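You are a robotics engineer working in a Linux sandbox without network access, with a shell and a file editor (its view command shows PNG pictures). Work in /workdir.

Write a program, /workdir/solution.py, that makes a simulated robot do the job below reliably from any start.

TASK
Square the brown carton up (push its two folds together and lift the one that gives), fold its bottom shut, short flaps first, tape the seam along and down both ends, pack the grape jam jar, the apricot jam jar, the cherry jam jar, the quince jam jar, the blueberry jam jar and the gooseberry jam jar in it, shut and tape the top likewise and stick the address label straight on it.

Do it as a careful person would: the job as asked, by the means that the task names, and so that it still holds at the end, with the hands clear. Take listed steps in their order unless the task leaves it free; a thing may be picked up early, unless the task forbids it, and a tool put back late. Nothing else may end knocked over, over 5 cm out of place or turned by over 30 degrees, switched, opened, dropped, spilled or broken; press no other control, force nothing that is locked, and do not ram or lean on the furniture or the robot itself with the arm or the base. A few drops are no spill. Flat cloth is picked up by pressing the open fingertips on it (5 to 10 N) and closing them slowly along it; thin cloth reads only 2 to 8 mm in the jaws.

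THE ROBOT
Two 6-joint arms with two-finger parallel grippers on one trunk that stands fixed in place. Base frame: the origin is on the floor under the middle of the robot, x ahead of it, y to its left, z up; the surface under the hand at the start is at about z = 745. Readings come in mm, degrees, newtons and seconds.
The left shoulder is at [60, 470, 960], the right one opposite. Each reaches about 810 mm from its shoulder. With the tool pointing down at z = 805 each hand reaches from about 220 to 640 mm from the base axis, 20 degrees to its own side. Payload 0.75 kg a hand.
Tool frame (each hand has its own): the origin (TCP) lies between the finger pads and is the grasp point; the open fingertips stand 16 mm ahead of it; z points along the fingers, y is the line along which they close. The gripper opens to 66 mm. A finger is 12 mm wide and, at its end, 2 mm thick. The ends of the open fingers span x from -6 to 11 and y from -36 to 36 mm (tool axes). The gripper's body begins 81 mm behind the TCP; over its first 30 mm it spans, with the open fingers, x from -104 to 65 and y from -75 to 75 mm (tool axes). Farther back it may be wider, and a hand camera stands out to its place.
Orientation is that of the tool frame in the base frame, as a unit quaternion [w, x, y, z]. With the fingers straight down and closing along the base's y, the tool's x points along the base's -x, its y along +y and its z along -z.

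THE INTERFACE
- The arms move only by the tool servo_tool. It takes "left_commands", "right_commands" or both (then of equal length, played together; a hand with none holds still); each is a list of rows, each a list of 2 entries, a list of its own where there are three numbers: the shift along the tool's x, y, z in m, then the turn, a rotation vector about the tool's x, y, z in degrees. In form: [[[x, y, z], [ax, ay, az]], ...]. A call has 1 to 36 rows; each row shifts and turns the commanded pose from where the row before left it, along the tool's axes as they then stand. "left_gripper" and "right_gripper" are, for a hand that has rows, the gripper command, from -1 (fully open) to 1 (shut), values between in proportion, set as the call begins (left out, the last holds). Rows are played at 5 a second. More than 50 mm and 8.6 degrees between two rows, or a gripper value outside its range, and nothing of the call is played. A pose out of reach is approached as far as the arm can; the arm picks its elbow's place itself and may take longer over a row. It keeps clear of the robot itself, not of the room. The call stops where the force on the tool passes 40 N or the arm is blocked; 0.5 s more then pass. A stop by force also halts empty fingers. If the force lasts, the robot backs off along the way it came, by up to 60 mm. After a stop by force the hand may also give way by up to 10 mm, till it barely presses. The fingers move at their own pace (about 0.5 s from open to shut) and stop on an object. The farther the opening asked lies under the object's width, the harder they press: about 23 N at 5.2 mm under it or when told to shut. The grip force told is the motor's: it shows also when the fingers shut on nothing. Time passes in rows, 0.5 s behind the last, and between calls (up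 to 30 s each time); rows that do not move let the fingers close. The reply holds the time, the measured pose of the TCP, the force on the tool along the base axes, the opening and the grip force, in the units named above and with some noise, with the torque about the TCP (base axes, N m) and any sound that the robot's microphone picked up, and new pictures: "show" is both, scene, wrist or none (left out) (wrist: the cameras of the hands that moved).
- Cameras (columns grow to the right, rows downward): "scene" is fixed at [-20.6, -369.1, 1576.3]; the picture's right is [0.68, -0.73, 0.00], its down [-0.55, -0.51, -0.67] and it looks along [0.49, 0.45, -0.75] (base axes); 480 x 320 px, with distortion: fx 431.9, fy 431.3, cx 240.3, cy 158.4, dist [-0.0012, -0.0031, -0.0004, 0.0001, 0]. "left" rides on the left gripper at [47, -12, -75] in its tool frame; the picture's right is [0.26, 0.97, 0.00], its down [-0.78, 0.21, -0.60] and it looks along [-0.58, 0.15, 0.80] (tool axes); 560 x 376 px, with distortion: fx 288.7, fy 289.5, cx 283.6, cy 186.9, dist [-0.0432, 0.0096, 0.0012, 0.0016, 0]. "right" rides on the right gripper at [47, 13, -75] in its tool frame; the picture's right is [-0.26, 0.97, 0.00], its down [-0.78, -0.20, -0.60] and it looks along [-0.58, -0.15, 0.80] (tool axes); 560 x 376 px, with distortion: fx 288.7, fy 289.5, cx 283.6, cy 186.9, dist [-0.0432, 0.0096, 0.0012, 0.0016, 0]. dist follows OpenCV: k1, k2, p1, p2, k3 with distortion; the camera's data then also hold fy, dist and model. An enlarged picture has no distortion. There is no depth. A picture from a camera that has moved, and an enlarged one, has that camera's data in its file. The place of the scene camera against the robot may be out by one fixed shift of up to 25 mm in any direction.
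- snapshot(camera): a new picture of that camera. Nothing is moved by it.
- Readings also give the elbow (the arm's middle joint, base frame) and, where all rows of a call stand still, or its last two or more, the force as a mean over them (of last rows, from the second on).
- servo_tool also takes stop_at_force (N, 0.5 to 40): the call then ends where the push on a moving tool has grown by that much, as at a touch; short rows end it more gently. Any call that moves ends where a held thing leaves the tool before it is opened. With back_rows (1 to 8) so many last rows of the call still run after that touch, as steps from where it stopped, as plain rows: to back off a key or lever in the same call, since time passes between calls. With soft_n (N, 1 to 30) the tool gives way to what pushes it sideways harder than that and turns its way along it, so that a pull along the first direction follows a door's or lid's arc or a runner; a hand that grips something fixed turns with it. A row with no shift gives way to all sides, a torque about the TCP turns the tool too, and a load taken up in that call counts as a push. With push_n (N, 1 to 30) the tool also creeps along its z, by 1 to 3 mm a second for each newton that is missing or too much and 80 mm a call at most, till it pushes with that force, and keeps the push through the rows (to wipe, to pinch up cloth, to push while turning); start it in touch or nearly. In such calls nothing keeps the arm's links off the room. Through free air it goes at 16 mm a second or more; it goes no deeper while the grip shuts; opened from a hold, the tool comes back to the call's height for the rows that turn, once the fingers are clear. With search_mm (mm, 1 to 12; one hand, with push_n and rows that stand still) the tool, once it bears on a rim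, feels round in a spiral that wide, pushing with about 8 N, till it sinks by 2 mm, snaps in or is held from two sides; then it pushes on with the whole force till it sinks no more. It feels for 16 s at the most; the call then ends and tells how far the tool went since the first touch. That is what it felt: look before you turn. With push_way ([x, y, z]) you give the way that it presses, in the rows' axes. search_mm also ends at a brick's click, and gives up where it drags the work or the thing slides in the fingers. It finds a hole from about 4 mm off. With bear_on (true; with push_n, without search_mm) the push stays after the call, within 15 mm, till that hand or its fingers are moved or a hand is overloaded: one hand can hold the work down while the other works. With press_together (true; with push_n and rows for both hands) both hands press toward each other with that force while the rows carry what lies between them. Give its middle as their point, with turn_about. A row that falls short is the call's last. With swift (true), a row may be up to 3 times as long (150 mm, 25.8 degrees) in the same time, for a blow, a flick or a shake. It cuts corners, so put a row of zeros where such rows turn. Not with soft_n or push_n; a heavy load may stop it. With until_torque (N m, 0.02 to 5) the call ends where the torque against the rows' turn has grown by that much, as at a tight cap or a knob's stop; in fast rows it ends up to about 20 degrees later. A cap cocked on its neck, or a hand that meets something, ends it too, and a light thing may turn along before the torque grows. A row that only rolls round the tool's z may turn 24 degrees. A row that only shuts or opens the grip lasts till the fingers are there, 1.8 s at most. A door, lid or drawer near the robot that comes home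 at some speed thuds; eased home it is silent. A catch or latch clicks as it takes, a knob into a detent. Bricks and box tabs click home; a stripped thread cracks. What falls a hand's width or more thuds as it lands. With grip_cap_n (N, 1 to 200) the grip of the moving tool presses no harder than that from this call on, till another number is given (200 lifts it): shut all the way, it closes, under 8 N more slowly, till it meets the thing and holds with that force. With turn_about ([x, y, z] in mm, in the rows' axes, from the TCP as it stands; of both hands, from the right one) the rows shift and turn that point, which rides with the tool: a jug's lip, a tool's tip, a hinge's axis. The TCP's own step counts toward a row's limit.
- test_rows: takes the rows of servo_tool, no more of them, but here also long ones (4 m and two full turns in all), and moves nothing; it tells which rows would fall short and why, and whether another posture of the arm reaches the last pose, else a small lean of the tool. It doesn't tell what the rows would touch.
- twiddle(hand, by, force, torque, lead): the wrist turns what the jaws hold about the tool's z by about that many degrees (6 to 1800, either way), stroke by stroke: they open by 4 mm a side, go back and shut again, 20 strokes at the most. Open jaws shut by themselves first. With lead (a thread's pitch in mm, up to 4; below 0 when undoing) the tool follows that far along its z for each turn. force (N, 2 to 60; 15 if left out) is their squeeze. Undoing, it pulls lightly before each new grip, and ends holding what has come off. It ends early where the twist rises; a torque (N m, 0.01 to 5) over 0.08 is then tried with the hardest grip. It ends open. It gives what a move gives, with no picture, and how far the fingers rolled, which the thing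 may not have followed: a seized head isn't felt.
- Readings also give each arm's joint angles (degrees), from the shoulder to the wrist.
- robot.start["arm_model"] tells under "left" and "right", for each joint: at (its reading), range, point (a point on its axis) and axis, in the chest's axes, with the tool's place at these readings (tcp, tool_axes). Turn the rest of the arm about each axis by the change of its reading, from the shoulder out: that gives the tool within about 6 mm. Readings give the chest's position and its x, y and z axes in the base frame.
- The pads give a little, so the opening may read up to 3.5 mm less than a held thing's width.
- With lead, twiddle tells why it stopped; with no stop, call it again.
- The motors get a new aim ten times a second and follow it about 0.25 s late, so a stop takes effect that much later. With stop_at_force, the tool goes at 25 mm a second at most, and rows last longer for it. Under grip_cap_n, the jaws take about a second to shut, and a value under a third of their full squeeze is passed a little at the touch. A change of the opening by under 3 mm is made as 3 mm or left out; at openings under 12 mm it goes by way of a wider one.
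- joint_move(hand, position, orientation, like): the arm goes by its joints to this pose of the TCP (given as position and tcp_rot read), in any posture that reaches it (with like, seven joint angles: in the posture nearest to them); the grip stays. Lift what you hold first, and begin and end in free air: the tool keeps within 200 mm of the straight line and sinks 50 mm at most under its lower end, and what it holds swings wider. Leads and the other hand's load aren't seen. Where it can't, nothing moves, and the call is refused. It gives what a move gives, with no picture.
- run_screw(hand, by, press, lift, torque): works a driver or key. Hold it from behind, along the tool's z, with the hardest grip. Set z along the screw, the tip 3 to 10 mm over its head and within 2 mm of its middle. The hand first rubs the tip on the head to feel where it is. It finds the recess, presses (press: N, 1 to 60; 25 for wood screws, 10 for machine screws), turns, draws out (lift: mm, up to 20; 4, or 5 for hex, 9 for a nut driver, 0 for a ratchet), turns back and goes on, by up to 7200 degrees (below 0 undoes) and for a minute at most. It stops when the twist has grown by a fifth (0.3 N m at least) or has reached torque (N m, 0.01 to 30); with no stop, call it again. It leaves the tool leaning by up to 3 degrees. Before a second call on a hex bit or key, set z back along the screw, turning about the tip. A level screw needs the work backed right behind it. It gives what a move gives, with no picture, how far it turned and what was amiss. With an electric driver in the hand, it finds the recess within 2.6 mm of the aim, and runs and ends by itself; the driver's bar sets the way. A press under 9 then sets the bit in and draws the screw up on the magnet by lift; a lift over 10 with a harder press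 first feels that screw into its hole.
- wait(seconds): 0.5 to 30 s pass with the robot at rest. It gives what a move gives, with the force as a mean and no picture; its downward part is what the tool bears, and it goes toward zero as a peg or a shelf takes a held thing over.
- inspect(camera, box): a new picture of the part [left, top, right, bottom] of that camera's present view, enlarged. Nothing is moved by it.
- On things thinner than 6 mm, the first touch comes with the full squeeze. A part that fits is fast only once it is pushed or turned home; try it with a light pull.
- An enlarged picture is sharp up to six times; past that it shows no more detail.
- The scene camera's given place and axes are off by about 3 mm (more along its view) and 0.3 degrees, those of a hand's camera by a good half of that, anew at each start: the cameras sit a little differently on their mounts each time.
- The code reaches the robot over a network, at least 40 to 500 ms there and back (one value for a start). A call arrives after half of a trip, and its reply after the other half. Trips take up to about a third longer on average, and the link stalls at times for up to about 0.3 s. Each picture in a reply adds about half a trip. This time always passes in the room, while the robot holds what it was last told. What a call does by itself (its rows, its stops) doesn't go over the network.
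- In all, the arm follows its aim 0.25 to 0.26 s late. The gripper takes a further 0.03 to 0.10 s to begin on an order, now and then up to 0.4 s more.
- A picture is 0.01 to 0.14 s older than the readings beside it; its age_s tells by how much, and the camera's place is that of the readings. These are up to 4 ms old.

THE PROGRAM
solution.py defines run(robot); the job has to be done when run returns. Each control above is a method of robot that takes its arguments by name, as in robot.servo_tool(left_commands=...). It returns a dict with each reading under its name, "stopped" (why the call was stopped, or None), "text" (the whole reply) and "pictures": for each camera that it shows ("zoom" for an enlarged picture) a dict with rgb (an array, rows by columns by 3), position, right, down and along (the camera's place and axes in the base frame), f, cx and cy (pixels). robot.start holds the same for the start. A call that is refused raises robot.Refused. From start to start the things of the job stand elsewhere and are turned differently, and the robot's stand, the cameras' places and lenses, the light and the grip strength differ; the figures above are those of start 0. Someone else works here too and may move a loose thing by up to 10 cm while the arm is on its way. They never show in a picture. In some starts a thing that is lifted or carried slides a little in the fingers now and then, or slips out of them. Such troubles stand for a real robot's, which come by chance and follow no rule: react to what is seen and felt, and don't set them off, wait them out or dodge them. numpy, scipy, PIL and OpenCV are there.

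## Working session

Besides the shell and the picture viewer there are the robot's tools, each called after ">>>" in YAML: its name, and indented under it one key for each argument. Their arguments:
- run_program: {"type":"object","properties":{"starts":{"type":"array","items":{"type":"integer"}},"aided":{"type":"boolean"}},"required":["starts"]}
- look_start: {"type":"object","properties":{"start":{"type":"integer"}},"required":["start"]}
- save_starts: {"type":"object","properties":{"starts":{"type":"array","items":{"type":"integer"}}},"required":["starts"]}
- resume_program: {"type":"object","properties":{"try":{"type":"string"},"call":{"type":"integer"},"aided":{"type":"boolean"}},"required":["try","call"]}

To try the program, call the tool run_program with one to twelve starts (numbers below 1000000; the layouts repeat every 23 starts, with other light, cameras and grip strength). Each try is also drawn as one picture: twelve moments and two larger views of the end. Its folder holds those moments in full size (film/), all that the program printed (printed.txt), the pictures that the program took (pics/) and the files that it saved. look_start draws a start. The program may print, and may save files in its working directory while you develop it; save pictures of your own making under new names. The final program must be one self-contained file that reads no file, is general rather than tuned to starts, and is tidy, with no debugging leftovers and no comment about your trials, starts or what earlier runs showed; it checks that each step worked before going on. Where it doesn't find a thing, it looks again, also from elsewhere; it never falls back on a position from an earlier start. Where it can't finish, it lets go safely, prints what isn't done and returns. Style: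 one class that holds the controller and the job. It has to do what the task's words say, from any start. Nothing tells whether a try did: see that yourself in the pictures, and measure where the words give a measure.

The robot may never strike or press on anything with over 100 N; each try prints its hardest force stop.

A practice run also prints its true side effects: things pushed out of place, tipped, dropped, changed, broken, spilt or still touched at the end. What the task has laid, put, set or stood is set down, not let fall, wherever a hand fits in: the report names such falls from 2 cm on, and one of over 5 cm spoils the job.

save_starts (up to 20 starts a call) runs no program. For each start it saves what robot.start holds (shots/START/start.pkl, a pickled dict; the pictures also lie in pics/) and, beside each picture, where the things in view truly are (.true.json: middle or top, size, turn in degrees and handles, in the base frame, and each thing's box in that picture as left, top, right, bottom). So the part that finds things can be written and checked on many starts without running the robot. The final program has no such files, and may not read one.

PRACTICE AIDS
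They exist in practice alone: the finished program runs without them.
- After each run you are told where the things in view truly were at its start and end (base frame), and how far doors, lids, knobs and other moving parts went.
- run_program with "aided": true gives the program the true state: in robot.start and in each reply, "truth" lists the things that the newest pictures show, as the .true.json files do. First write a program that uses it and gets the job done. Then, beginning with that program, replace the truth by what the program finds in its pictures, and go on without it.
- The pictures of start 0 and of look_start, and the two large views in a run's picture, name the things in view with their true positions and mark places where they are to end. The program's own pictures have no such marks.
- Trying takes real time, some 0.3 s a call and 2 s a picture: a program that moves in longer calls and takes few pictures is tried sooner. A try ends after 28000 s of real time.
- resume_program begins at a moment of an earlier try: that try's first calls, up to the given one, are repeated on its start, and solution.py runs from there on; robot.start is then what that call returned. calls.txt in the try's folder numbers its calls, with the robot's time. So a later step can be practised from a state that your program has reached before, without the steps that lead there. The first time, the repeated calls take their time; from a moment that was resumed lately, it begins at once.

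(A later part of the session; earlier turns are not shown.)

>>> run_program:
  starts: [70,71,74,77,80,82,84,86,87,89,90,91]
  aided: true

```text
start 70: the program ran to its end; ended at 1844 s after 1028 calls; force stops 0; side effects: none; picture: runs/122_start70/film.png
truly, at the start (base frame, mm): grape jam jar middle [573.0, 439.0, 783.0], turned 136.0 degrees; brown carton inside top [314.0, -72.0, 818.0], turned 11.0 degrees; apricot jam jar middle [517.0, 510.0, 783.0], turned 114.0 degrees; cherry jam jar middle [504.0, 385.0, 783.0], turned 148.0 degrees; quince jam jar middle [448.0, 455.0, 783.0], turned 123.0 degrees; blueberry jam jar middle [435.0, 330.0, 783.0], turned 128.0 degrees; gooseberry jam jar middle [379.0, 400.0, 783.0], turned 140.0 degrees; address label middle [441.0, -212.0, 820.0], turned -96.0 degrees; brown carton left top flap middle [262.0, 43.0, 753.0], turned to 0.0 degrees (shut 90.0, open 0.0); brown carton front top flap middle [290.0, 52.0, 747.0], turned to 0.0 degrees (shut 90.0, open 0.0); brown carton left wall middle [276.0, -36.0, 753.0], turned to 2.0 degrees (shut 90.0, open 0.0); brown carton back top flap middle [428.0, 78.0, 756.0], turned to 0.0 degrees (shut 90.0, open 0.0); brown carton left bottom flap middle [291.0, -115.0, 753.0], turned to 0.0 degrees (shut 90.0, open 0.0); brown carton back wall middle [443.0, -5.0, 756.0], turned to 178.0 degrees (shut 90.0, open 0.0); brown carton front bottom flap middle [321.0, -113.0, 747.0], turned to 0.0 degrees (shut 90.0, open 0.0); brown carton right top flap middle [458.0, 79.0, 749.0], turned to -0.0 degrees (shut 90.0, open 0.0)
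truly, at the end (base frame, mm): brown carton middle [386.0, 70.0, 795.0], turned -36.0 degrees; address label middle [319.0, -6.0, 845.0], turned -128.0 degrees; brown carton left top flap middle [288.0, 51.0, 839.0], turned to 89.7 degrees (shut 90.0, open 0.0); brown carton front top flap middle [364.0, 41.0, 843.0], turned to 89.9 degrees (shut 90.0, open 0.0); label feeder middle [467.0, -215.0, 782.0], turned -96.0 degrees; brown carton back top flap middle [319.0, -15.0, 843.0], turned to 89.9 degrees (shut 90.0, open 0.0); brown carton left wall middle [259.0, 73.0, 795.0], turned to 91.3 degrees (shut 90.0, open 0.0); red tape gun middle [415.0, -430.0, 774.0], turned 5.0 degrees; brown carton right top flap middle [396.0, -26.0, 839.0], turned to 89.7 degrees (shut 90.0, open 0.0); brown carton back wall middle [298.0, -44.0, 795.0], turned to 88.7 degrees (shut 90.0, open 0.0); brown carton right wall middle [424.0, -47.0, 795.0], turned to 91.3 degrees (shut 90.0, open 0.0); jam jar board middle [476.0, 420.0, 750.0], turned 129.0 degrees
truly, parts that move: brown carton left top flap turns from 90 (shut) to 0 (open) degrees: 0 at the start, -43.2 to 90 on the way, 89.7 at the end; brown carton front top flap turns from 90 (shut) to 0 (open) degrees: 0 at the start, -22.8 to 90.1 on the way, 89.9 at the end; brown carton left wall turns from 90 (shut) to 0 (open) degrees: 2 at the start, 2 to 135 on the way, 91.3 at the end; brown carton back top flap turns from 90 (shut) to 0 (open) degrees: 0 at the start, 0 to 90.3 on the way, 89.9 at the end; brown carton left bottom flap turns from 90 (shut) to 0 (open) degrees: 0 at the start, -1.2 to 97.5 on the way, 89.7 at the end; brown carton back wall turns from 90 (shut) to 0 (open) degrees: 178 at the start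, 45 to 178 on the way, 88.7 at the end; brown carton front bottom flap turns from 90 (shut) to 0 (open) degrees: 0 at the start, -5.5 to 90.4 on the way, 90 at the end; brown carton right top flap turns from 90 (shut) to 0 (open) degrees: -0 at the start, -52.5 to 92.9 on the way, 89.7 at the end
Trouble: the apricot isn't where it was
The tape may fall short of an end.
The parcel is done.

start 71: the program ran to its end; ended at 2029 s after 1161 calls; force stops 0; side effects: none; picture: runs/122_start71/film.png
truly, at the start (base frame, mm): grape jam jar middle [389.0, 363.0, 783.0], turned -61.0 degrees; brown carton inside top [304.0, -100.0, 818.0], turned 1.0 degrees; apricot jam jar middle [422.0, 279.0, 783.0], turned -83.0 degrees; cherry jam jar middle [471.0, 395.0, 783.0], turned -49.0 degrees; quince jam jar middle [504.0, 311.0, 783.0], turned -74.0 degrees; blueberry jam jar middle [553.0, 427.0, 783.0], turned -69.0 degrees; gooseberry jam jar middle [586.0, 344.0, 783.0], turned -57.0 degrees; address label middle [406.0, -248.0, 820.0], turned -79.0 degrees; brown carton left wall middle [273.0, -58.0, 753.0], turned to 2.0 degrees (shut 90.0, open 0.0); brown carton front top flap middle [301.0, 26.0, 747.0], turned to 0.0 degrees (shut 90.0, open 0.0); brown carton left top flap middle [271.0, 22.0, 753.0], turned to 0.0 degrees (shut 90.0, open 0.0); brown carton back wall middle [443.0, -55.0, 756.0], turned to 178.0 degrees (shut 90.0, open 0.0); brown carton back top flap middle [441.0, 29.0, 756.0], turned to 0.0 degrees (shut 90.0, open 0.0); brown carton front bottom flap middle [305.0, -141.0, 747.0], turned to 0.0 degrees (shut 90.0, open 0.0); brown carton left bottom flap middle [275.0, -138.0, 753.0], turned to 0.0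 degrees (shut 90.0, open 0.0); brown carton right top flap middle [471.0, 26.0, 749.0], turned to -0.0 degrees (shut 90.0, open 0.0)
truly, at the end (base frame, mm): brown carton middle [373.0, 71.0, 795.0], turned -36.0 degrees; address label middle [419.0, -302.0, 818.0], turned 38.0 degrees; label feeder middle [384.0, -238.0, 782.0], turned -100.0 degrees; brown carton left top flap middle [276.0, 51.0, 839.0], turned to 89.8 degrees (shut 90.0, open 0.0); brown carton front top flap middle [353.0, 42.0, 843.0], turned to 90.1 degrees (shut 90.0, open 0.0); brown carton back top flap middle [307.0, -15.0, 843.0], turned to 90.1 degrees (shut 90.0, open 0.0); brown carton left wall middle [247.0, 73.0, 795.0], turned to 91.5 degrees (shut 90.0, open 0.0); brown carton right top flap middle [384.0, -24.0, 839.0], turned to 89.8 degrees (shut 90.0, open 0.0); brown carton back wall middle [287.0, -44.0, 795.0], turned to 88.5 degrees (shut 90.0, open 0.0); red tape gun middle [414.0, -481.0, 774.0], turned -9.0 degrees; jam jar board middle [488.0, 353.0, 750.0], turned -69.0 degrees; brown carton right wall middle [413.0, -46.0, 795.0], turned to 91.5 degrees (shut 90.0, open 0.0)
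truly, parts that move: brown carton left wall turns from 90 (shut) to 0 (open) degrees: 2 at the start, 2 to 135 on the way, 91.5 at the end; brown carton front top flap turns from 90 (shut) to 0 (open) degrees: 0 at the start, -23 to 90.3 on the way, 90.1 at the end; brown carton left top flap turns from 90 (shut) to 0 (open) degrees: 0 at the start, -43.6 to 90 on the way, 89.8 at the end; brown carton back wall turns from 90 (shut) to 0 (open) degrees: 178 at the start, 45 to 178 on the way, 88.5 at the end; brown carton back top flap turns from 90 (shut) to 0 (open) degrees: 0 at the start, 0 to 90.3 on the way, 90.1 at the end; brown carton front bottom flap turns from 90 (shut) to 0 (open) degrees: 0 at the start, -5 to 90.3 on the way, 90 at the end; brown carton left bottom flap turns from 90 (shut) to 0 (open) degrees: 0 at the start, -4.1 to 98.9 on the way, 89.7 at the end; brown carton right top flap turns from 90 (shut) to 0 (open) degrees: -0 at the start, -53.3 to 93.5 on the way, 89.8 at the end
Trouble: stopped in row 1 (left hand): the held thing left the tool; the commanded pose is now the measured one
Trouble: stopped (right hand): the held thing left the tool; the commanded pose is now the measured one
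Trouble: stopped in row 6 (right hand): the held thing left the tool; the commanded pose is now the measured one
Trouble: stopped in row 24 (right hand): the held thing left the tool; the commanded pose is now the measured one
Trouble: the label isn't on the carton
Trouble: the label isn't on the carton
Trouble: the label isn't on the carton
Trouble: the label isn't on the carton
Not done: sticking the label on

start 74: the program ran to its end; ended at 505 s after 200 calls; force stops 7, the hardest at 58 N; side effects: none; picture: runs/122_start74/film.png
truly, at the start (base frame, mm): grape jam jar middle [246.0, 241.0, 783.0], turned -63.0 degrees; brown carton inside top [295.0, -126.0, 818.0], turned -3.0 degrees; apricot jam jar middle [274.0, 156.0, 783.0], turned -85.0 degrees; cherry jam jar middle [329.0, 269.0, 783.0], turned -51.0 degrees; quince jam jar middle [358.0, 184.0, 783.0], turned -76.0 degrees; blueberry jam jar middle [412.0, 297.0, 783.0], turned -71.0 degrees; gooseberry jam jar middle [441.0, 212.0, 783.0], turned -59.0 degrees; address label middle [411.0, -288.0, 820.0], turned -122.0 degrees; brown carton left wall middle [268.0, -82.0, 753.0], turned to 2.0 degrees (shut 90.0, open 0.0); brown carton left top flap middle [272.0, -2.0, 753.0], turned to 0.0 degrees (shut 90.0, open 0.0); brown carton front top flap middle [303.0, 0.0, 747.0], turned to 0.0 degrees (shut 90.0, open 0.0); brown carton left bottom flap middle [263.0, -162.0, 753.0], turned to 0.0 degrees (shut 90.0, open 0.0); brown carton front bottom flap middle [293.0, -167.0, 747.0], turned to 0.0 degrees (shut 90.0, open 0.0); brown carton back wall middle [437.0, -92.0, 756.0], turned to 178.0 degrees (shut 90.0, open 0.0); brown carton back top flap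 middle [442.0, -8.0, 756.0], turned to 0.0 degrees (shut 90.0, open 0.0); jam jar board middle [343.0, 227.0, 750.0], turned -71.0 degrees
truly, at the end (base frame, mm): grape jam jar middle [246.0, 241.0, 783.0], turned -63.0 degrees; brown carton inside top [305.0, -68.0, 818.0], turned 5.0 degrees; apricot jam jar middle [274.0, 156.0, 783.0], turned -85.0 degrees; cherry jam jar middle [329.0, 269.0, 783.0], turned -51.0 degrees; quince jam jar middle [358.0, 184.0, 783.0], turned -76.0 degrees; blueberry jam jar middle [412.0, 297.0, 783.0], turned -71.0 degrees; gooseberry jam jar middle [441.0, 212.0, 783.0], turned -59.0 degrees; address label middle [412.0, -287.0, 820.0], turned -122.0 degrees; label feeder middle [434.0, -301.0, 782.0], turned -122.0 degrees; jam jar board middle [343.0, 227.0, 750.0], turned -71.0 degrees; red tape gun middle [347.0, -492.0, 774.0], turned -1.0 degrees; brown carton left bottom flap middle [278.0, -108.0, 753.0], turned to 0.0 degrees (shut 90.0, open 0.0); brown carton front bottom flap middle [309.0, -109.0, 747.0], turned to 0.0 degrees (shut 90.0, open 0.0)
truly, parts that move: brown carton left wall turns from 90 (shut) to 0 (open) degrees: 2 at the start, 2 to 2 on the way, 2 at the end; brown carton left top flap turns from 90 (shut) to 0 (open) degrees: 0 at the start, 0 to 0.4 on the way, 0.1 at the end; brown carton front top flap turns from 90 (shut) to 0 (open) degrees: 0 at the start, -0.1 to 0 on the way, 0 at the end; brown carton left bottom flap turns from 90 (shut) to 0 (open) degrees: 0 at the start, 0 to 0 on the way, 0 at the end; brown carton front bottom flap turns from 90 (shut) to 0 (open) degrees: 0 at the start, 0 to 0 on the way, 0 at the end; brown carton back wall turns from 90 (shut) to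 0 (open) degrees: 178 at the start, 178 to 178 on the way, 178 at the end; brown carton back top flap turns from 90 (shut) to 0 (open) degrees: 0 at the start, 0 to 0.5 on the way, 0.4 at the end; brown carton back bottom flap turns from 90 (shut) to 0 (open) degrees: 0 at the start, 0 to 0.5 on the way, 0.5 at the end
Trouble: stopped in row 3 (right hand): the force on the tool passed its limit at 50 N (the readings are from after the stop); the commanded pose is now the measured one
Trouble: stopped in row 3 (right hand): the force on the tool passed its limit at 49 N (the readings are from after the stop); the commanded pose is now the measured one
Trouble: stopped in row 3 (right hand): the force on the tool passed its limit at 57 N (the readings are from after the stop); the commanded pose is now the measured one
Trouble: stopped in row 3 (right hand): the force on the tool passed its limit at 49 N (the readings are from after the stop); the commanded pose is now the measured one
Trouble: stopped in row 3 (right hand): the force on the tool passed its limit at 58 N (the readings are from after the stop); the commanded pose is now the measured one
Trouble: stopped in row 3 (right hand): the force on the tool passed its limit at 49 N (the readings are from after the stop); the commanded pose is now the measured one
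Trouble: stopped in row 3 (right hand): the force on the tool passed its limit at 56 N (the readings are from after the stop); the commanded pose is now the measured one
Not done: squaring the carton up; shutting and taping its bottom; turning it over; packing the grape jam jar; packing the apricot jam jar; packing the cherry jam jar; packing the quince jam jar; packing the blueberry jam jar; packing the gooseberry jam jar; shutting and taping its top; sticking the label on

start 77: the program ran to its end; ended at 2030 s after 1127 calls; force stops 0; side effects: none; picture: runs/122_start77/film.png
truly, at the start (base frame, mm): brown carton middle [321.0, 56.0, 747.0], turned -2.0 degrees; grape jam jar middle [435.0, 336.0, 783.0], turned 14.0 degrees; brown carton inside top [320.0, 14.0, 818.0], turned -2.0 degrees; apricot jam jar middle [524.0, 345.0, 783.0], turned -8.0 degrees; cherry jam jar middle [425.0, 423.0, 783.0], turned 26.0 degrees; quince jam jar middle [515.0, 433.0, 783.0], turned 1.0 degrees; blueberry jam jar middle [416.0, 511.0, 783.0], turned 6.0 degrees; gooseberry jam jar middle [505.0, 520.0, 783.0], turned 18.0 degrees; address label middle [421.0, -208.0, 820.0], turned -81.0 degrees; brown carton left wall middle [291.0, 57.0, 753.0], turned to 2.0 degrees (shut 90.0, open 0.0); brown carton left bottom flap middle [289.0, -23.0, 753.0], turned to 0.0 degrees (shut 90.0, open 0.0); brown carton left top flap middle [294.0, 137.0, 753.0], turned to 0.0 degrees (shut 90.0, open 0.0); brown carton front bottom flap middle [319.0, -28.0, 747.0], turned to 0.0 degrees (shut 90.0, open 0.0); brown carton front top flap middle [324.0, 140.0, 747.0], turned to 0.0 degrees (shut 90.0, open 0.0); brown carton back wall middle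 [461.0, 52.0, 756.0], turned to 178.0 degrees (shut 90.0, open 0.0); brown carton back bottom flap middle [459.0, -32.0, 756.0], turned to 0.0 degrees (shut 90.0, open 0.0)
truly, at the end (base frame, mm): brown carton middle [386.0, 73.0, 795.0], turned -34.0 degrees; address label middle [261.0, 39.0, 845.0], turned 114.0 degrees; brown carton left top flap middle [289.0, 51.0, 839.0], turned to 89.7 degrees (shut 90.0, open 0.0); brown carton front top flap middle [366.0, 43.0, 843.0], turned to 90.1 degrees (shut 90.0, open 0.0); label feeder middle [447.0, -204.0, 782.0], turned -81.0 degrees; brown carton back top flap middle [322.0, -14.0, 843.0], turned to 90.0 degrees (shut 90.0, open 0.0); brown carton left wall middle [260.0, 72.0, 795.0], turned to 91.5 degrees (shut 90.0, open 0.0); red tape gun middle [390.0, -434.0, 774.0], turned -12.0 degrees; brown carton right top flap middle [399.0, -22.0, 839.0], turned to 89.7 degrees (shut 90.0, open 0.0); brown carton back wall middle [302.0, -43.0, 795.0], turned to 88.5 degrees (shut 90.0, open 0.0); brown carton right wall middle [428.0, -43.0, 795.0], turned to 91.5 degrees (shut 90.0, open 0.0); jam jar board middle [470.0, 428.0, 750.0], turned 6.0 degrees
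truly, parts that move: brown carton left wall turns from 90 (shut) to 0 (open) degrees: 2 at the start, 2 to 135 on the way, 91.5 at the end; brown carton left bottom flap turns from 90 (shut) to 0 (open) degrees: 0 at the start, -2.5 to 99.6 on the way, 89.7 at the end; brown carton left top flap turns from 90 (shut) to 0 (open) degrees: 0 at the start, -43.2 to 90.1 on the way, 89.7 at the end; brown carton front bottom flap turns from 90 (shut) to 0 (open) degrees: 0 at the start, -4.8 to 90.3 on the way, 90 at the end; brown carton front top flap turns from 90 (shut) to 0 (open) degrees: 0 at the start, -22.6 to 90.3 on the way, 90.1 at the end; brown carton back wall turns from 90 (shut) to 0 (open) degrees: 178 at the start, 45 to 178 on the way, 88.5 at the end; brown carton back bottom flap turns from 90 (shut) to 0 (open) degrees: 0 at the start, -14.9 to 90.3 on the way, 90 at the end; brown carton back top flap turns from 90 (shut) to 0 (open) degrees: 0 at the start, 0 to 90.3 on the way, 90 at the end
Trouble: the apricot isn't where it was
Trouble: stopped in row 8 (right hand): the held thing left the tool; the commanded pose is now the measured one
Trouble: stopped (right hand): the held thing left the tool; the commanded pose is now the measured one
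The label lies askew.
The parcel is done.

start 80: the program ran to its end; ended at 2084 s after 1013 calls; force stops 0; side effects: none; picture: runs/122_start80/film.png
truly, at the start (base frame, mm): brown carton middle [308.0, 45.0, 747.0], turned 13.0 degrees; grape jam jar middle [426.0, 258.0, 783.0], turned 36.0 degrees; brown carton inside top [318.0, 4.0, 818.0], turned 13.0 degrees; apricot jam jar middle [506.0, 300.0, 783.0], turned 14.0 degrees; cherry jam jar middle [385.0, 336.0, 783.0], turned 48.0 degrees; quince jam jar middle [465.0, 378.0, 783.0], turned 23.0 degrees; blueberry jam jar middle [345.0, 414.0, 783.0], turned 28.0 degrees; gooseberry jam jar middle [424.0, 456.0, 783.0], turned 40.0 degrees; address label middle [474.0, -202.0, 820.0], turned -107.0 degrees; brown carton left wall middle [279.0, 39.0, 753.0], turned to 2.0 degrees (shut 90.0, open 0.0); brown carton left bottom flap middle [297.0, -39.0, 753.0], turned to 0.0 degrees (shut 90.0, open 0.0); brown carton left top flap middle [260.0, 116.0, 753.0], turned to 0.0 degrees (shut 90.0, open 0.0); brown carton front bottom flap middle [327.0, -36.0, 747.0], turned to 0.0 degrees (shut 90.0, open 0.0); brown carton front top flap middle [289.0, 127.0, 747.0], turned to 0.0 degrees (shut 90.0, open 0.0); brown carton back wall middle [444.0, 77.0, 756.0], turned to 178.0 degrees (shut 90.0, open 0.0); brown carton back bottom flap middle [463.0, -4.0, 756.0], turned to 0.0 degrees (shut 90.0, open 0.0)
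truly, at the end (base frame, mm): brown carton middle [381.0, 68.0, 795.0], turned -36.0 degrees; address label middle [314.0, -7.0, 845.0], turned -128.0 degrees; brown carton left top flap middle [284.0, 48.0, 839.0], turned to 89.7 degrees (shut 90.0, open 0.0); brown carton front top flap middle [360.0, 39.0, 843.0], turned to 90.1 degrees (shut 90.0, open 0.0); brown carton back top flap middle [315.0, -18.0, 843.0], turned to 90.1 degrees (shut 90.0, open 0.0); red tape gun middle [406.0, -430.0, 774.0], turned 9.0 degrees; brown carton left wall middle [255.0, 70.0, 795.0], turned to 91.4 degrees (shut 90.0, open 0.0); jam jar board middle [425.0, 357.0, 750.0], turned 28.0 degrees; brown carton right top flap middle [392.0, -28.0, 839.0], turned to 89.7 degrees (shut 90.0, open 0.0); brown carton back wall middle [294.0, -47.0, 795.0], turned to 88.6 degrees (shut 90.0, open 0.0); label feeder middle [499.0, -209.0, 782.0], turned -107.0 degrees; brown carton right wall middle [420.0, -49.0, 795.0], turned to 91.4 degrees (shut 90.0, open 0.0)
truly, parts that move: brown carton left wall turns from 90 (shut) to 0 (open) degrees: 2 at the start, 2 to 135 on the way, 91.4 at the end; brown carton left bottom flap turns from 90 (shut) to 0 (open) degrees: 0 at the start, -1.9 to 99.4 on the way, 89.7 at the end; brown carton left top flap turns from 90 (shut) to 0 (open) degrees: 0 at the start, -42.7 to 90 on the way, 89.7 at the end; brown carton front bottom flap turns from 90 (shut) to 0 (open) degrees: 0 at the start, -4.8 to 90.3 on the way, 90 at the end; brown carton front top flap turns from 90 (shut) to 0 (open) degrees: 0 at the start, -23 to 90.3 on the way, 90.1 at the end; brown carton back wall turns from 90 (shut) to 0 (open) degrees: 178 at the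 start, 45 to 178 on the way, 88.6 at the end; brown carton back bottom flap turns from 90 (shut) to 0 (open) degrees: 0 at the start, -12.8 to 90.3 on the way, 90 at the end; brown carton back top flap turns from 90 (shut) to 0 (open) degrees: 0 at the start, -0.2 to 90.3 on the way, 90.1 at the end
Trouble: stopped in row 4 (left hand): the held thing left the tool; the commanded pose is now the measured one
The tape may fall short of an end.
The parcel is done.

start 82: the program ran to its end; ended at 1336 s after 799 calls; force stops 0; side effects: none; picture: runs/122_start82/film.png
truly, at the start (base frame, mm): grape jam jar middle [432.0, 310.0, 783.0], turned -115.0 degrees; brown carton inside top [378.0, -135.0, 818.0], turned -7.0 degrees; apricot jam jar middle [383.0, 234.0, 783.0], turned -137.0 degrees; cherry jam jar middle [506.0, 262.0, 783.0], turned -103.0 degrees; quince jam jar middle [457.0, 186.0, 783.0], turned -128.0 degrees; blueberry jam jar middle [580.0, 214.0, 783.0], turned -123.0 degrees; gooseberry jam jar middle [531.0, 139.0, 783.0], turned -111.0 degrees; address label middle [535.0, -354.0, 820.0], turned -97.0 degrees; brown carton left wall middle [353.0, -90.0, 753.0], turned to 2.0 degrees (shut 90.0, open 0.0); brown carton left bottom flap middle [344.0, -169.0, 753.0], turned to 0.0 degrees (shut 90.0, open 0.0); jam jar board middle [482.0, 224.0, 750.0], turned -123.0 degrees; brown carton front bottom flap middle [373.0, -176.0, 747.0], turned to 0.0 degrees (shut 90.0, open 0.0); brown carton left top flap middle [362.0, -10.0, 753.0], turned to 0.0 degrees (shut 90.0, open 0.0); brown carton front top flap middle [393.0, -10.0, 747.0], turned to 0.0 degrees (shut 90.0, open 0.0); brown carton back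 wall middle [522.0, -109.0, 756.0], turned to 178.0 degrees (shut 90.0, open 0.0); brown carton back bottom flap middle [512.0, -192.0, 756.0], turned to 0.0 degrees (shut 90.0, open 0.0)
truly, at the end (base frame, mm): brown carton middle [380.0, 66.0, 795.0], turned -35.0 degrees; address label middle [320.0, -6.0, 845.0], turned -127.0 degrees; brown carton left top flap middle [282.0, 46.0, 839.0], turned to 89.9 degrees (shut 90.0, open 0.0); brown carton front top flap middle [359.0, 37.0, 843.0], turned to 90.2 degrees (shut 90.0, open 0.0); brown carton back top flap middle [315.0, -20.0, 843.0], turned to 90.2 degrees (shut 90.0, open 0.0); brown carton left wall middle [253.0, 67.0, 795.0], turned to 91.4 degrees (shut 90.0, open 0.0); brown carton right top flap middle [391.0, -29.0, 839.0], turned to 89.9 degrees (shut 90.0, open 0.0); brown carton back wall middle [294.0, -50.0, 795.0], turned to 88.6 degrees (shut 90.0, open 0.0); brown carton right wall middle [420.0, -51.0, 795.0], turned to 91.4 degrees (shut 90.0, open 0.0); jam jar board middle [482.0, 224.0, 750.0], turned -123.0 degrees
truly, parts that move: brown carton left wall turns from 90 (shut) to 0 (open) degrees: 2 at the start, 2 to 135 on the way, 91.4 at the end; brown carton left bottom flap turns from 90 (shut) to 0 (open) degrees: 0 at the start, -0.6 to 94.1 on the way, 89.7 at the end; brown carton front bottom flap turns from 90 (shut) to 0 (open) degrees: 0 at the start, -3.8 to 90.4 on the way, 90 at the end; brown carton left top flap turns from 90 (shut) to 0 (open) degrees: 0 at the start, -43.9 to 90 on the way, 89.9 at the end; brown carton front top flap turns from 90 (shut) to 0 (open) degrees: 0 at the start, -22.9 to 90.3 on the way, 90.2 at the end; brown carton back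 wall turns from 90 (shut) to 0 (open) degrees: 178 at the start, 45 to 178 on the way, 88.6 at the end; brown carton back bottom flap turns from 90 (shut) to 0 (open) degrees: 0 at the start, -11 to 90.3 on the way, 90 at the end; brown carton back top flap turns from 90 (shut) to 0 (open) degrees: 0 at the start, -0.2 to 90.3 on the way, 90.2 at the end
Trouble: the jaws missed the cherry jam jar
The parcel is done.

start 84: the program ran to its end; ended at 1494 s after 846 calls; force stops 0; side effects: none; picture: runs/122_start84/film.png
truly, at the start (base frame, mm): grape jam jar middle [326.0, 199.0, 783.0], turned -19.0 degrees; brown carton inside top [345.0, -134.0, 818.0], turned -6.0 degrees; apricot jam jar middle [406.0, 158.0, 783.0], turned -41.0 degrees; cherry jam jar middle [366.0, 277.0, 783.0], turned -7.0 degrees; quince jam jar middle [446.0, 236.0, 783.0], turned -32.0 degrees; blueberry jam jar middle [406.0, 355.0, 783.0], turned -27.0 degrees; gooseberry jam jar middle [486.0, 314.0, 783.0], turned -15.0 degrees; address label middle [426.0, -372.0, 820.0], turned -74.0 degrees; brown carton left top flap middle [327.0, -9.0, 753.0], turned to 0.0 degrees (shut 90.0, open 0.0); brown carton front top flap middle [357.0, -9.0, 747.0], turned to 0.0 degrees (shut 90.0, open 0.0); brown carton left wall middle [319.0, -89.0, 753.0], turned to 2.0 degrees (shut 90.0, open 0.0); brown carton left bottom flap middle [311.0, -169.0, 753.0], turned to 0.0 degrees (shut 90.0, open 0.0); brown carton back top flap middle [496.0, -22.0, 756.0], turned to 0.0 degrees (shut 90.0, open 0.0); brown carton front bottom flap middle [341.0, -175.0, 747.0], turned to 0.0 degrees (shut 90.0, open 0.0); jam jar board middle [406.0, 256.0, 750.0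], turned -27.0 degrees; brown carton back wall middle [488.0, -106.0, 756.0], turned to 178.0 degrees (shut 90.0, open 0.0)
truly, at the end (base frame, mm): brown carton middle [388.0, 66.0, 795.0], turned -35.0 degrees; address label middle [323.0, -7.0, 845.0], turned -127.0 degrees; brown carton left top flap middle [290.0, 46.0, 839.0], turned to 89.9 degrees (shut 90.0, open 0.0); label feeder middle [451.0, -365.0, 782.0], turned -74.0 degrees; brown carton front top flap middle [367.0, 37.0, 843.0], turned to 90.2 degrees (shut 90.0, open 0.0); brown carton back top flap middle [322.0, -20.0, 843.0], turned to 90.2 degrees (shut 90.0, open 0.0); jam jar board middle [406.0, 256.0, 750.0], turned -27.0 degrees; brown carton left wall middle [262.0, 68.0, 795.0], turned to 91.6 degrees (shut 90.0, open 0.0); brown carton right top flap middle [399.0, -29.0, 839.0], turned to 89.9 degrees (shut 90.0, open 0.0); brown carton back wall middle [301.0, -49.0, 795.0], turned to 88.4 degrees (shut 90.0, open 0.0); brown carton right wall middle [427.0, -51.0, 795.0], turned to 91.6 degrees (shut 90.0, open 0.0); red tape gun middle [363.0, -538.0, 774.0], turned -2.0 degrees
truly, parts that move: brown carton left top flap turns from 90 (shut) to 0 (open) degrees: 0 at the start, -43.9 to 91.1 on the way, 89.9 at the end; brown carton front top flap turns from 90 (shut) to 0 (open) degrees: 0 at the start, -22.7 to 90.3 on the way, 90.2 at the end; brown carton left wall turns from 90 (shut) to 0 (open) degrees: 2 at the start, 2 to 135 on the way, 91.6 at the end; brown carton left bottom flap turns from 90 (shut) to 0 (open) degrees: 0 at the start, 0 to 99.4 on the way, 89.7 at the end; brown carton back top flap turns from 90 (shut) to 0 (open) degrees: 0 at the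 start, -1.2 to 90.3 on the way, 90.2 at the end; brown carton front bottom flap turns from 90 (shut) to 0 (open) degrees: 0 at the start, -2.2 to 90.3 on the way, 90 at the end; brown carton back wall turns from 90 (shut) to 0 (open) degrees: 178 at the start, 45 to 178 on the way, 88.4 at the end; brown carton back bottom flap turns from 90 (shut) to 0 (open) degrees: 0 at the start, -14.9 to 90.3 on the way, 90 at the end
Trouble: the carton isn't where it was
The parcel is done.

start 86: the program ran to its end; ended at 1636 s after 869 calls; force stops 0; side effects: none; picture: runs/122_start86/film.png
truly, at the start (base frame, mm): brown carton middle [401.0, -33.0, 747.0], turned 11.0 degrees; grape jam jar middle [643.0, 285.0, 783.0], turned 95.0 degrees; brown carton inside top [409.0, -74.0, 818.0], turned 11.0 degrees; apricot jam jar middle [647.0, 375.0, 783.0], turned 73.0 degrees; cherry jam jar middle [555.0, 289.0, 783.0], turned 107.0 degrees; quince jam jar middle [559.0, 379.0, 783.0], turned 82.0 degrees; blueberry jam jar middle [467.0, 293.0, 783.0], turned 87.0 degrees; gooseberry jam jar middle [471.0, 383.0, 783.0], turned 99.0 degrees; address label middle [568.0, -232.0, 820.0], turned -96.0 degrees; brown carton left top flap middle [357.0, 40.0, 753.0], turned to 0.0 degrees (shut 90.0, open 0.0); brown carton left wall middle [372.0, -39.0, 753.0], turned to 2.0 degrees (shut 90.0, open 0.0); brown carton front top flap middle [386.0, 49.0, 747.0], turned to 0.0 degrees (shut 90.0, open 0.0); brown carton left bottom flap middle [386.0, -117.0, 753.0], turned to 0.0 degrees (shut 90.0, open 0.0); brown carton front bottom flap middle [417.0, -116.0, 747.0], turned to 0.0 degrees (shut 90.0, open 0.0); jam jar board middle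 [557.0, 334.0, 750.0], turned 87.0 degrees; brown carton back wall middle [539.0, -7.0, 756.0], turned to 178.0 degrees (shut 90.0, open 0.0)
truly, at the end (base frame, mm): brown carton middle [376.0, 70.0, 795.0], turned -36.0 degrees; address label middle [312.0, -3.0, 845.0], turned -127.0 degrees; brown carton left top flap middle [279.0, 51.0, 839.0], turned to 89.9 degrees (shut 90.0, open 0.0); brown carton front top flap middle [355.0, 41.0, 843.0], turned to 90.2 degrees (shut 90.0, open 0.0); brown carton back top flap middle [310.0, -15.0, 843.0], turned to 90.2 degrees (shut 90.0, open 0.0); brown carton left wall middle [250.0, 72.0, 795.0], turned to 91.4 degrees (shut 90.0, open 0.0); brown carton right top flap middle [387.0, -25.0, 839.0], turned to 89.9 degrees (shut 90.0, open 0.0); brown carton back wall middle [289.0, -44.0, 795.0], turned to 88.6 degrees (shut 90.0, open 0.0); brown carton right wall middle [415.0, -47.0, 795.0], turned to 91.4 degrees (shut 90.0, open 0.0); red tape gun middle [499.0, -404.0, 774.0], turned -5.0 degrees
truly, parts that move: brown carton left top flap turns from 90 (shut) to 0 (open) degrees: 0 at the start, -43.1 to 90 on the way, 89.9 at the end; brown carton left wall turns from 90 (shut) to 0 (open) degrees: 2 at the start, 2 to 135 on the way, 91.4 at the end; brown carton front top flap turns from 90 (shut) to 0 (open) degrees: 0 at the start, -23.3 to 90.3 on the way, 90.2 at the end; brown carton left bottom flap turns from 90 (shut) to 0 (open) degrees: 0 at the start, 0 to 90 on the way, 89.7 at the end; brown carton front bottom flap turns from 90 (shut) to 0 (open) degrees: 0 at the start, -3.3 to 90.3 on the way, 90 at the end; brown carton back wall turns from 90 (shut) to 0 (open) degrees: 178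 at the start, 45 to 178 on the way, 88.6 at the end; brown carton back top flap turns from 90 (shut) to 0 (open) degrees: 0 at the start, 0 to 90.3 on the way, 90.2 at the end; brown carton right top flap turns from 90 (shut) to 0 (open) degrees: -0 at the start, -52.9 to 93.8 on the way, 89.9 at the end
Trouble: the apricot isn't where it was
Trouble: the right arm came into another posture
The parcel is done.

start 87: the program ran to its end; ended at 1713 s after 846 calls; force stops 0; side effects: none; picture: runs/122_start87/film.png
truly, at the start (base frame, mm): brown carton middle [306.0, 6.0, 747.0], turned 10.0 degrees; grape jam jar middle [479.0, 419.0, 783.0], turned 130.0 degrees; brown carton inside top [313.0, -35.0, 818.0], turned 10.0 degrees; apricot jam jar middle [432.0, 495.0, 783.0], turned 108.0 degrees; cherry jam jar middle [404.0, 372.0, 783.0], turned 142.0 degrees; quince jam jar middle [357.0, 449.0, 783.0], turned 117.0 degrees; blueberry jam jar middle [330.0, 326.0, 783.0], turned 122.0 degrees; gooseberry jam jar middle [282.0, 402.0, 783.0], turned 134.0 degrees; address label middle [442.0, -208.0, 820.0], turned -106.0 degrees; brown carton left wall middle [276.0, 1.0, 753.0], turned to 2.0 degrees (shut 90.0, open 0.0); brown carton back wall middle [443.0, 30.0, 756.0], turned to 178.0 degrees (shut 90.0, open 0.0); brown carton front top flap middle [291.0, 89.0, 747.0], turned to 0.0 degrees (shut 90.0, open 0.0); brown carton left top flap middle [262.0, 80.0, 753.0], turned to 0.0 degrees (shut 90.0, open 0.0); brown carton back top flap middle [429.0, 113.0, 756.0], turned to 0.0 degrees (shut 90.0, open 0.0); brown carton front bottom flap middle [320.0, -76.0, 747.0], turned to 0.0 degrees (shut 90.0, open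 0.0); brown carton left bottom flap middle [290.0, -78.0, 753.0], turned to 0.0 degrees (shut 90.0, open 0.0)
truly, at the end (base frame, mm): brown carton middle [376.0, 71.0, 795.0], turned -35.0 degrees; address label middle [309.0, -3.0, 845.0], turned -127.0 degrees; brown carton left top flap middle [279.0, 51.0, 839.0], turned to 89.9 degrees (shut 90.0, open 0.0); brown carton front top flap middle [356.0, 42.0, 843.0], turned to 90.2 degrees (shut 90.0, open 0.0); red tape gun middle [361.0, -426.0, 774.0], turned 8.0 degrees; brown carton back top flap middle [311.0, -15.0, 843.0], turned to 90.2 degrees (shut 90.0, open 0.0); label feeder middle [467.0, -215.0, 782.0], turned -106.0 degrees; brown carton left wall middle [250.0, 72.0, 795.0], turned to 91.6 degrees (shut 90.0, open 0.0); jam jar board middle [381.0, 411.0, 750.0], turned 122.0 degrees; brown carton right top flap middle [388.0, -24.0, 839.0], turned to 89.9 degrees (shut 90.0, open 0.0); brown carton back wall middle [290.0, -44.0, 795.0], turned to 88.4 degrees (shut 90.0, open 0.0); brown carton right wall middle [416.0, -45.0, 795.0], turned to 91.6 degrees (shut 90.0, open 0.0)
truly, parts that move: brown carton left wall turns from 90 (shut) to 0 (open) degrees: 2 at the start, 2 to 135 on the way, 91.6 at the end; brown carton back wall turns from 90 (shut) to 0 (open) degrees: 178 at the start, 45 to 178 on the way, 88.4 at the end; brown carton front top flap turns from 90 (shut) to 0 (open) degrees: 0 at the start, -23.1 to 90.3 on the way, 90.2 at the end; brown carton left top flap turns from 90 (shut) to 0 (open) degrees: 0 at the start, -43.7 to 90 on the way, 89.9 at the end; brown carton back top flap turns from 90 (shut) to 0 (open) degrees: 0 at the start, 0 to 90.3 on the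 way, 90.2 at the end; brown carton front bottom flap turns from 90 (shut) to 0 (open) degrees: 0 at the start, -5.7 to 90.3 on the way, 90 at the end; brown carton left bottom flap turns from 90 (shut) to 0 (open) degrees: 0 at the start, -5.3 to 97.9 on the way, 89.7 at the end; brown carton right top flap turns from 90 (shut) to 0 (open) degrees: -0 at the start, -53.1 to 93.3 on the way, 89.9 at the end
Trouble: the carton isn't where it was
Trouble: the apricot isn't where it was
Trouble: the right arm came into another posture
The parcel is done.

start 89: the program ran to its end; ended at 1756 s after 1042 calls; force stops 0; side effects: none; picture: runs/122_start89/film.png
truly, at the start (base frame, mm): brown carton middle [381.0, -63.0, 747.0], turned -10.0 degrees; grape jam jar middle [535.0, 251.0, 783.0], turned 97.0 degrees; brown carton inside top [374.0, -104.0, 818.0], turned -10.0 degrees; apricot jam jar middle [536.0, 341.0, 783.0], turned 75.0 degrees; cherry jam jar middle [447.0, 252.0, 783.0], turned 109.0 degrees; quince jam jar middle [448.0, 342.0, 783.0], turned 84.0 degrees; blueberry jam jar middle [359.0, 253.0, 783.0], turned 89.0 degrees; gooseberry jam jar middle [360.0, 343.0, 783.0], turned 101.0 degrees; address label middle [477.0, -307.0, 820.0], turned -92.0 degrees; jam jar board middle [448.0, 297.0, 750.0], turned 89.0 degrees; brown carton left wall middle [351.0, -58.0, 753.0], turned to 2.0 degrees (shut 90.0, open 0.0); brown carton left top flap middle [364.0, 21.0, 753.0], turned to 0.0 degrees (shut 90.0, open 0.0); brown carton left bottom flap middle [338.0, -137.0, 753.0], turned to 0.0 degrees (shut 90.0, open 0.0); brown carton front top flap middle [394.0, 20.0, 747.0], turned to 0.0 degrees (shut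 90.0, open 0.0); brown carton front bottom flap middle [367.0, -145.0, 747.0], turned to 0.0 degrees (shut 90.0, open 0.0); brown carton back wall middle [519.0, -86.0, 756.0], turned to 178.0 degrees (shut 90.0, open 0.0)
truly, at the end (base frame, mm): brown carton middle [372.0, 72.0, 795.0], turned -37.0 degrees; address label middle [306.0, -1.0, 845.0], turned -129.0 degrees; brown carton left top flap middle [274.0, 54.0, 839.0], turned to 89.8 degrees (shut 90.0, open 0.0); brown carton front top flap middle [351.0, 43.0, 843.0], turned to 90.1 degrees (shut 90.0, open 0.0); brown carton left wall middle [246.0, 76.0, 795.0], turned to 91.5 degrees (shut 90.0, open 0.0); brown carton back top flap middle [305.0, -13.0, 843.0], turned to 90.1 degrees (shut 90.0, open 0.0); brown carton right top flap middle [381.0, -24.0, 839.0], turned to 89.8 degrees (shut 90.0, open 0.0); label feeder middle [503.0, -308.0, 782.0], turned -92.0 degrees; jam jar board middle [448.0, 297.0, 750.0], turned 89.0 degrees; brown carton back wall middle [283.0, -41.0, 795.0], turned to 88.5 degrees (shut 90.0, open 0.0); red tape gun middle [434.0, -461.0, 774.0], turned 4.0 degrees; brown carton right wall middle [409.0, -46.0, 795.0], turned to 91.5 degrees (shut 90.0, open 0.0)
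truly, parts that move: brown carton left wall turns from 90 (shut) to 0 (open) degrees: 2 at the start, 2 to 135 on the way, 91.5 at the end; brown carton left top flap turns from 90 (shut) to 0 (open) degrees: 0 at the start, -43.5 to 90 on the way, 89.8 at the end; brown carton left bottom flap turns from 90 (shut) to 0 (open) degrees: 0 at the start, 0 to 90.9 on the way, 89.7 at the end; brown carton front top flap turns from 90 (shut) to 0 (open) degrees: 0 at the start, -23.1 to 90.3 on the way, 90.1 at the end; brown carton front bottom flap turns from 90 (shut) to 0 (open) degrees: 0 at the start, -4.5 to 90.4 on the way, 90 at the end; brown carton back wall turns from 90 (shut) to 0 (open) degrees: 178 at the start, 45 to 178 on the way, 88.5 at the end; brown carton back top flap turns from 90 (shut) to 0 (open) degrees: 0 at the start, -4.1 to 90.3 on the way, 90.1 at the end; brown carton right top flap turns from 90 (shut) to 0 (open) degrees: -0 at the start, -52.1 to 94.6 on the way, 89.8 at the end
Trouble: stopped in row 6 (left hand): the held thing left the tool; the commanded pose is now the measured one
The parcel is done.

start 90: the program ran to its end; ended at 2180 s after 1044 calls; force stops 0; side effects: none; picture: runs/122_start90/film.png
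truly, at the start (base frame, mm): brown carton middle [394.0, -53.0, 747.0], turned 3.0 degrees; grape jam jar middle [380.0, 233.0, 783.0], turned -81.0 degrees; brown carton inside top [397.0, -95.0, 818.0], turned 3.0 degrees; apricot jam jar middle [381.0, 143.0, 783.0], turned -103.0 degrees; cherry jam jar middle [468.0, 234.0, 783.0], turned -69.0 degrees; quince jam jar middle [469.0, 144.0, 783.0], turned -94.0 degrees; blueberry jam jar middle [556.0, 236.0, 783.0], turned -89.0 degrees; gooseberry jam jar middle [557.0, 146.0, 783.0], turned -77.0 degrees; address label middle [468.0, -267.0, 820.0], turned -96.0 degrees; jam jar board middle [468.0, 189.0, 750.0], turned -89.0 degrees; brown carton front top flap middle [390.0, 31.0, 747.0], turned to 0.0 degrees (shut 90.0, open 0.0); brown carton left top flap middle [360.0, 25.0, 753.0], turned to 0.0 degrees (shut 90.0, open 0.0); brown carton back top flap middle [530.0, 39.0, 756.0], turned to 0.0 degrees (shut 90.0, open 0.0); brown carton left wall middle [364.0, -55.0, 753.0], turned to 2.0 degrees (shut 90.0, open 0.0); brown carton left bottom flap middle [369.0, -134.0, 753.0], turned to 0.0 degrees (shut 90.0, open 0.0); brown carton front bottom flap middle [399.0, -137.0, 747.0], turned to 0.0 degrees (shut 90.0, open 0.0)
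truly, at the end (base frame, mm): brown carton middle [379.0, 55.0, 795.0], turned -36.0 degrees; address label middle [310.0, -28.0, 845.0], turned -135.0 degrees; brown carton left top flap middle [281.0, 36.0, 839.0], turned to 89.8 degrees (shut 90.0, open 0.0); brown carton back top flap middle [313.0, -30.0, 843.0], turned to 90.1 degrees (shut 90.0, open 0.0); brown carton right top flap middle [389.0, -40.0, 839.0], turned to 89.8 degrees (shut 90.0, open 0.0); brown carton front top flap middle [358.0, 26.0, 843.0], turned to 90.1 degrees (shut 90.0, open 0.0); brown carton back wall middle [292.0, -59.0, 795.0], turned to 88.6 degrees (shut 90.0, open 0.0); label feeder middle [494.0, -269.0, 782.0], turned -96.0 degrees; brown carton left wall middle [253.0, 58.0, 795.0], turned to 91.4 degrees (shut 90.0, open 0.0); brown carton right wall middle [418.0, -62.0, 795.0], turned to 91.4 degrees (shut 90.0, open 0.0); red tape gun middle [410.0, -484.0, 774.0], turned -11.0 degrees; jam jar board middle [468.0, 189.0, 750.0], turned -89.0 degrees
truly, parts that move: brown carton front top flap turns from 90 (shut) to 0 (open) degrees: 0 at the start, -23.2 to 90.3 on the way, 90.1 at the end; brown carton left top flap turns from 90 (shut) to 0 (open) degrees: 0 at the start, -43.3 to 90 on the way, 89.8 at the end; brown carton back top flap turns from 90 (shut) to 0 (open) degrees: 0 at the start, -0.8 to 90.3 on the way, 90.1 at the end; brown carton left wall turns from 90 (shut) to 0 (open) degrees: 2 at the start, 2 to 135 on the way, 91.4 at the end; brown carton left bottom flap turns from 90 (shut) to 0 (open) degrees: 0 at the start, -1.4 to 101.5 on the way, 89.7 at the end; brown carton front bottom flap turns from 90 (shut) to 0 (open) degrees: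 0 at the start, -2.1 to 90.3 on the way, 90 at the end; brown carton back wall turns from 90 (shut) to 0 (open) degrees: 178 at the start, 45 to 178 on the way, 88.6 at the end; brown carton right top flap turns from 90 (shut) to 0 (open) degrees: -0 at the start, -52.6 to 94.1 on the way, 89.8 at the end
The tape may fall short of an end.
The parcel is done.

start 91: the program ran to its end; ended at 1562 s after 856 calls; force stops 0; side effects: none; picture: runs/122_start91/film.png
truly, at the start (base frame, mm): brown carton middle [378.0, -95.0, 747.0], turned 1.0 degrees; grape jam jar middle [504.0, 344.0, 783.0], turned 170.0 degrees; brown carton inside top [379.0, -137.0, 818.0], turned 1.0 degrees; apricot jam jar middle [418.0, 372.0, 783.0], turned 148.0 degrees; cherry jam jar middle [477.0, 261.0, 783.0], turned -178.0 degrees; quince jam jar middle [391.0, 289.0, 783.0], turned 157.0 degrees; blueberry jam jar middle [449.0, 177.0, 783.0], turned 162.0 degrees; gooseberry jam jar middle [364.0, 205.0, 783.0], turned 174.0 degrees; address label middle [525.0, -324.0, 820.0], turned -77.0 degrees; jam jar board middle [434.0, 275.0, 750.0], turned 162.0 degrees; brown carton left wall middle [348.0, -96.0, 753.0], turned to 2.0 degrees (shut 90.0, open 0.0); brown carton left top flap middle [347.0, -16.0, 753.0], turned to 0.0 degrees (shut 90.0, open 0.0); brown carton front top flap middle [377.0, -11.0, 747.0], turned to 0.0 degrees (shut 90.0, open 0.0); brown carton left bottom flap middle [350.0, -176.0, 753.0], turned to 0.0 degrees (shut 90.0, open 0.0); brown carton front bottom flap middle [380.0, -179.0, 747.0], turned to 0.0 degrees (shut 90.0, open 0.0); brown carton back top flap middle [516.0, -8.0, 756.0], turned to 0.0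 degrees (shut 90.0, open 0.0)
truly, at the end (base frame, mm): brown carton middle [377.0, 71.0, 795.0], turned -36.0 degrees; address label middle [311.0, 3.0, 845.0], turned -127.0 degrees; brown carton left top flap middle [279.0, 52.0, 839.0], turned to 89.9 degrees (shut 90.0, open 0.0); brown carton front top flap middle [356.0, 42.0, 843.0], turned to 90.2 degrees (shut 90.0, open 0.0); brown carton left wall middle [251.0, 74.0, 795.0], turned to 91.4 degrees (shut 90.0, open 0.0); brown carton back top flap middle [310.0, -14.0, 843.0], turned to 90.2 degrees (shut 90.0, open 0.0); jam jar board middle [434.0, 275.0, 750.0], turned 162.0 degrees; brown carton right top flap middle [387.0, -24.0, 839.0], turned to 89.9 degrees (shut 90.0, open 0.0); brown carton back wall middle [290.0, -43.0, 795.0], turned to 88.6 degrees (shut 90.0, open 0.0); brown carton right wall middle [416.0, -46.0, 795.0], turned to 91.4 degrees (shut 90.0, open 0.0); label feeder middle [550.0, -319.0, 782.0], turned -77.0 degrees; red tape gun middle [414.0, -513.0, 774.0], turned -13.0 degrees
truly, parts that move: brown carton left wall turns from 90 (shut) to 0 (open) degrees: 2 at the start, 2 to 135 on the way, 91.4 at the end; brown carton left top flap turns from 90 (shut) to 0 (open) degrees: 0 at the start, -43.6 to 90.3 on the way, 89.9 at the end; brown carton front top flap turns from 90 (shut) to 0 (open) degrees: 0 at the start, -22.9 to 90.3 on the way, 90.2 at the end; brown carton left bottom flap turns from 90 (shut) to 0 (open) degrees: 0 at the start, -1.7 to 99.7 on the way, 89.7 at the end; brown carton front bottom flap turns from 90 (shut) to 0 (open) degrees: 0 at the start, -3.2 to 90.3 on the way, 90 at the end; brown carton back top flap turns from 90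 (shut) to 0 (open) degrees: 0 at the start, 0 to 90.3 on the way, 90.2 at the end; brown carton back wall turns from 90 (shut) to 0 (open) degrees: 178 at the start, 45 to 178 on the way, 88.6 at the end; brown carton right top flap turns from 90 (shut) to 0 (open) degrees: -0 at the start, -52.6 to 91.8 on the way, 89.9 at the end
Trouble: the carton isn't where it was
The parcel is done.
```

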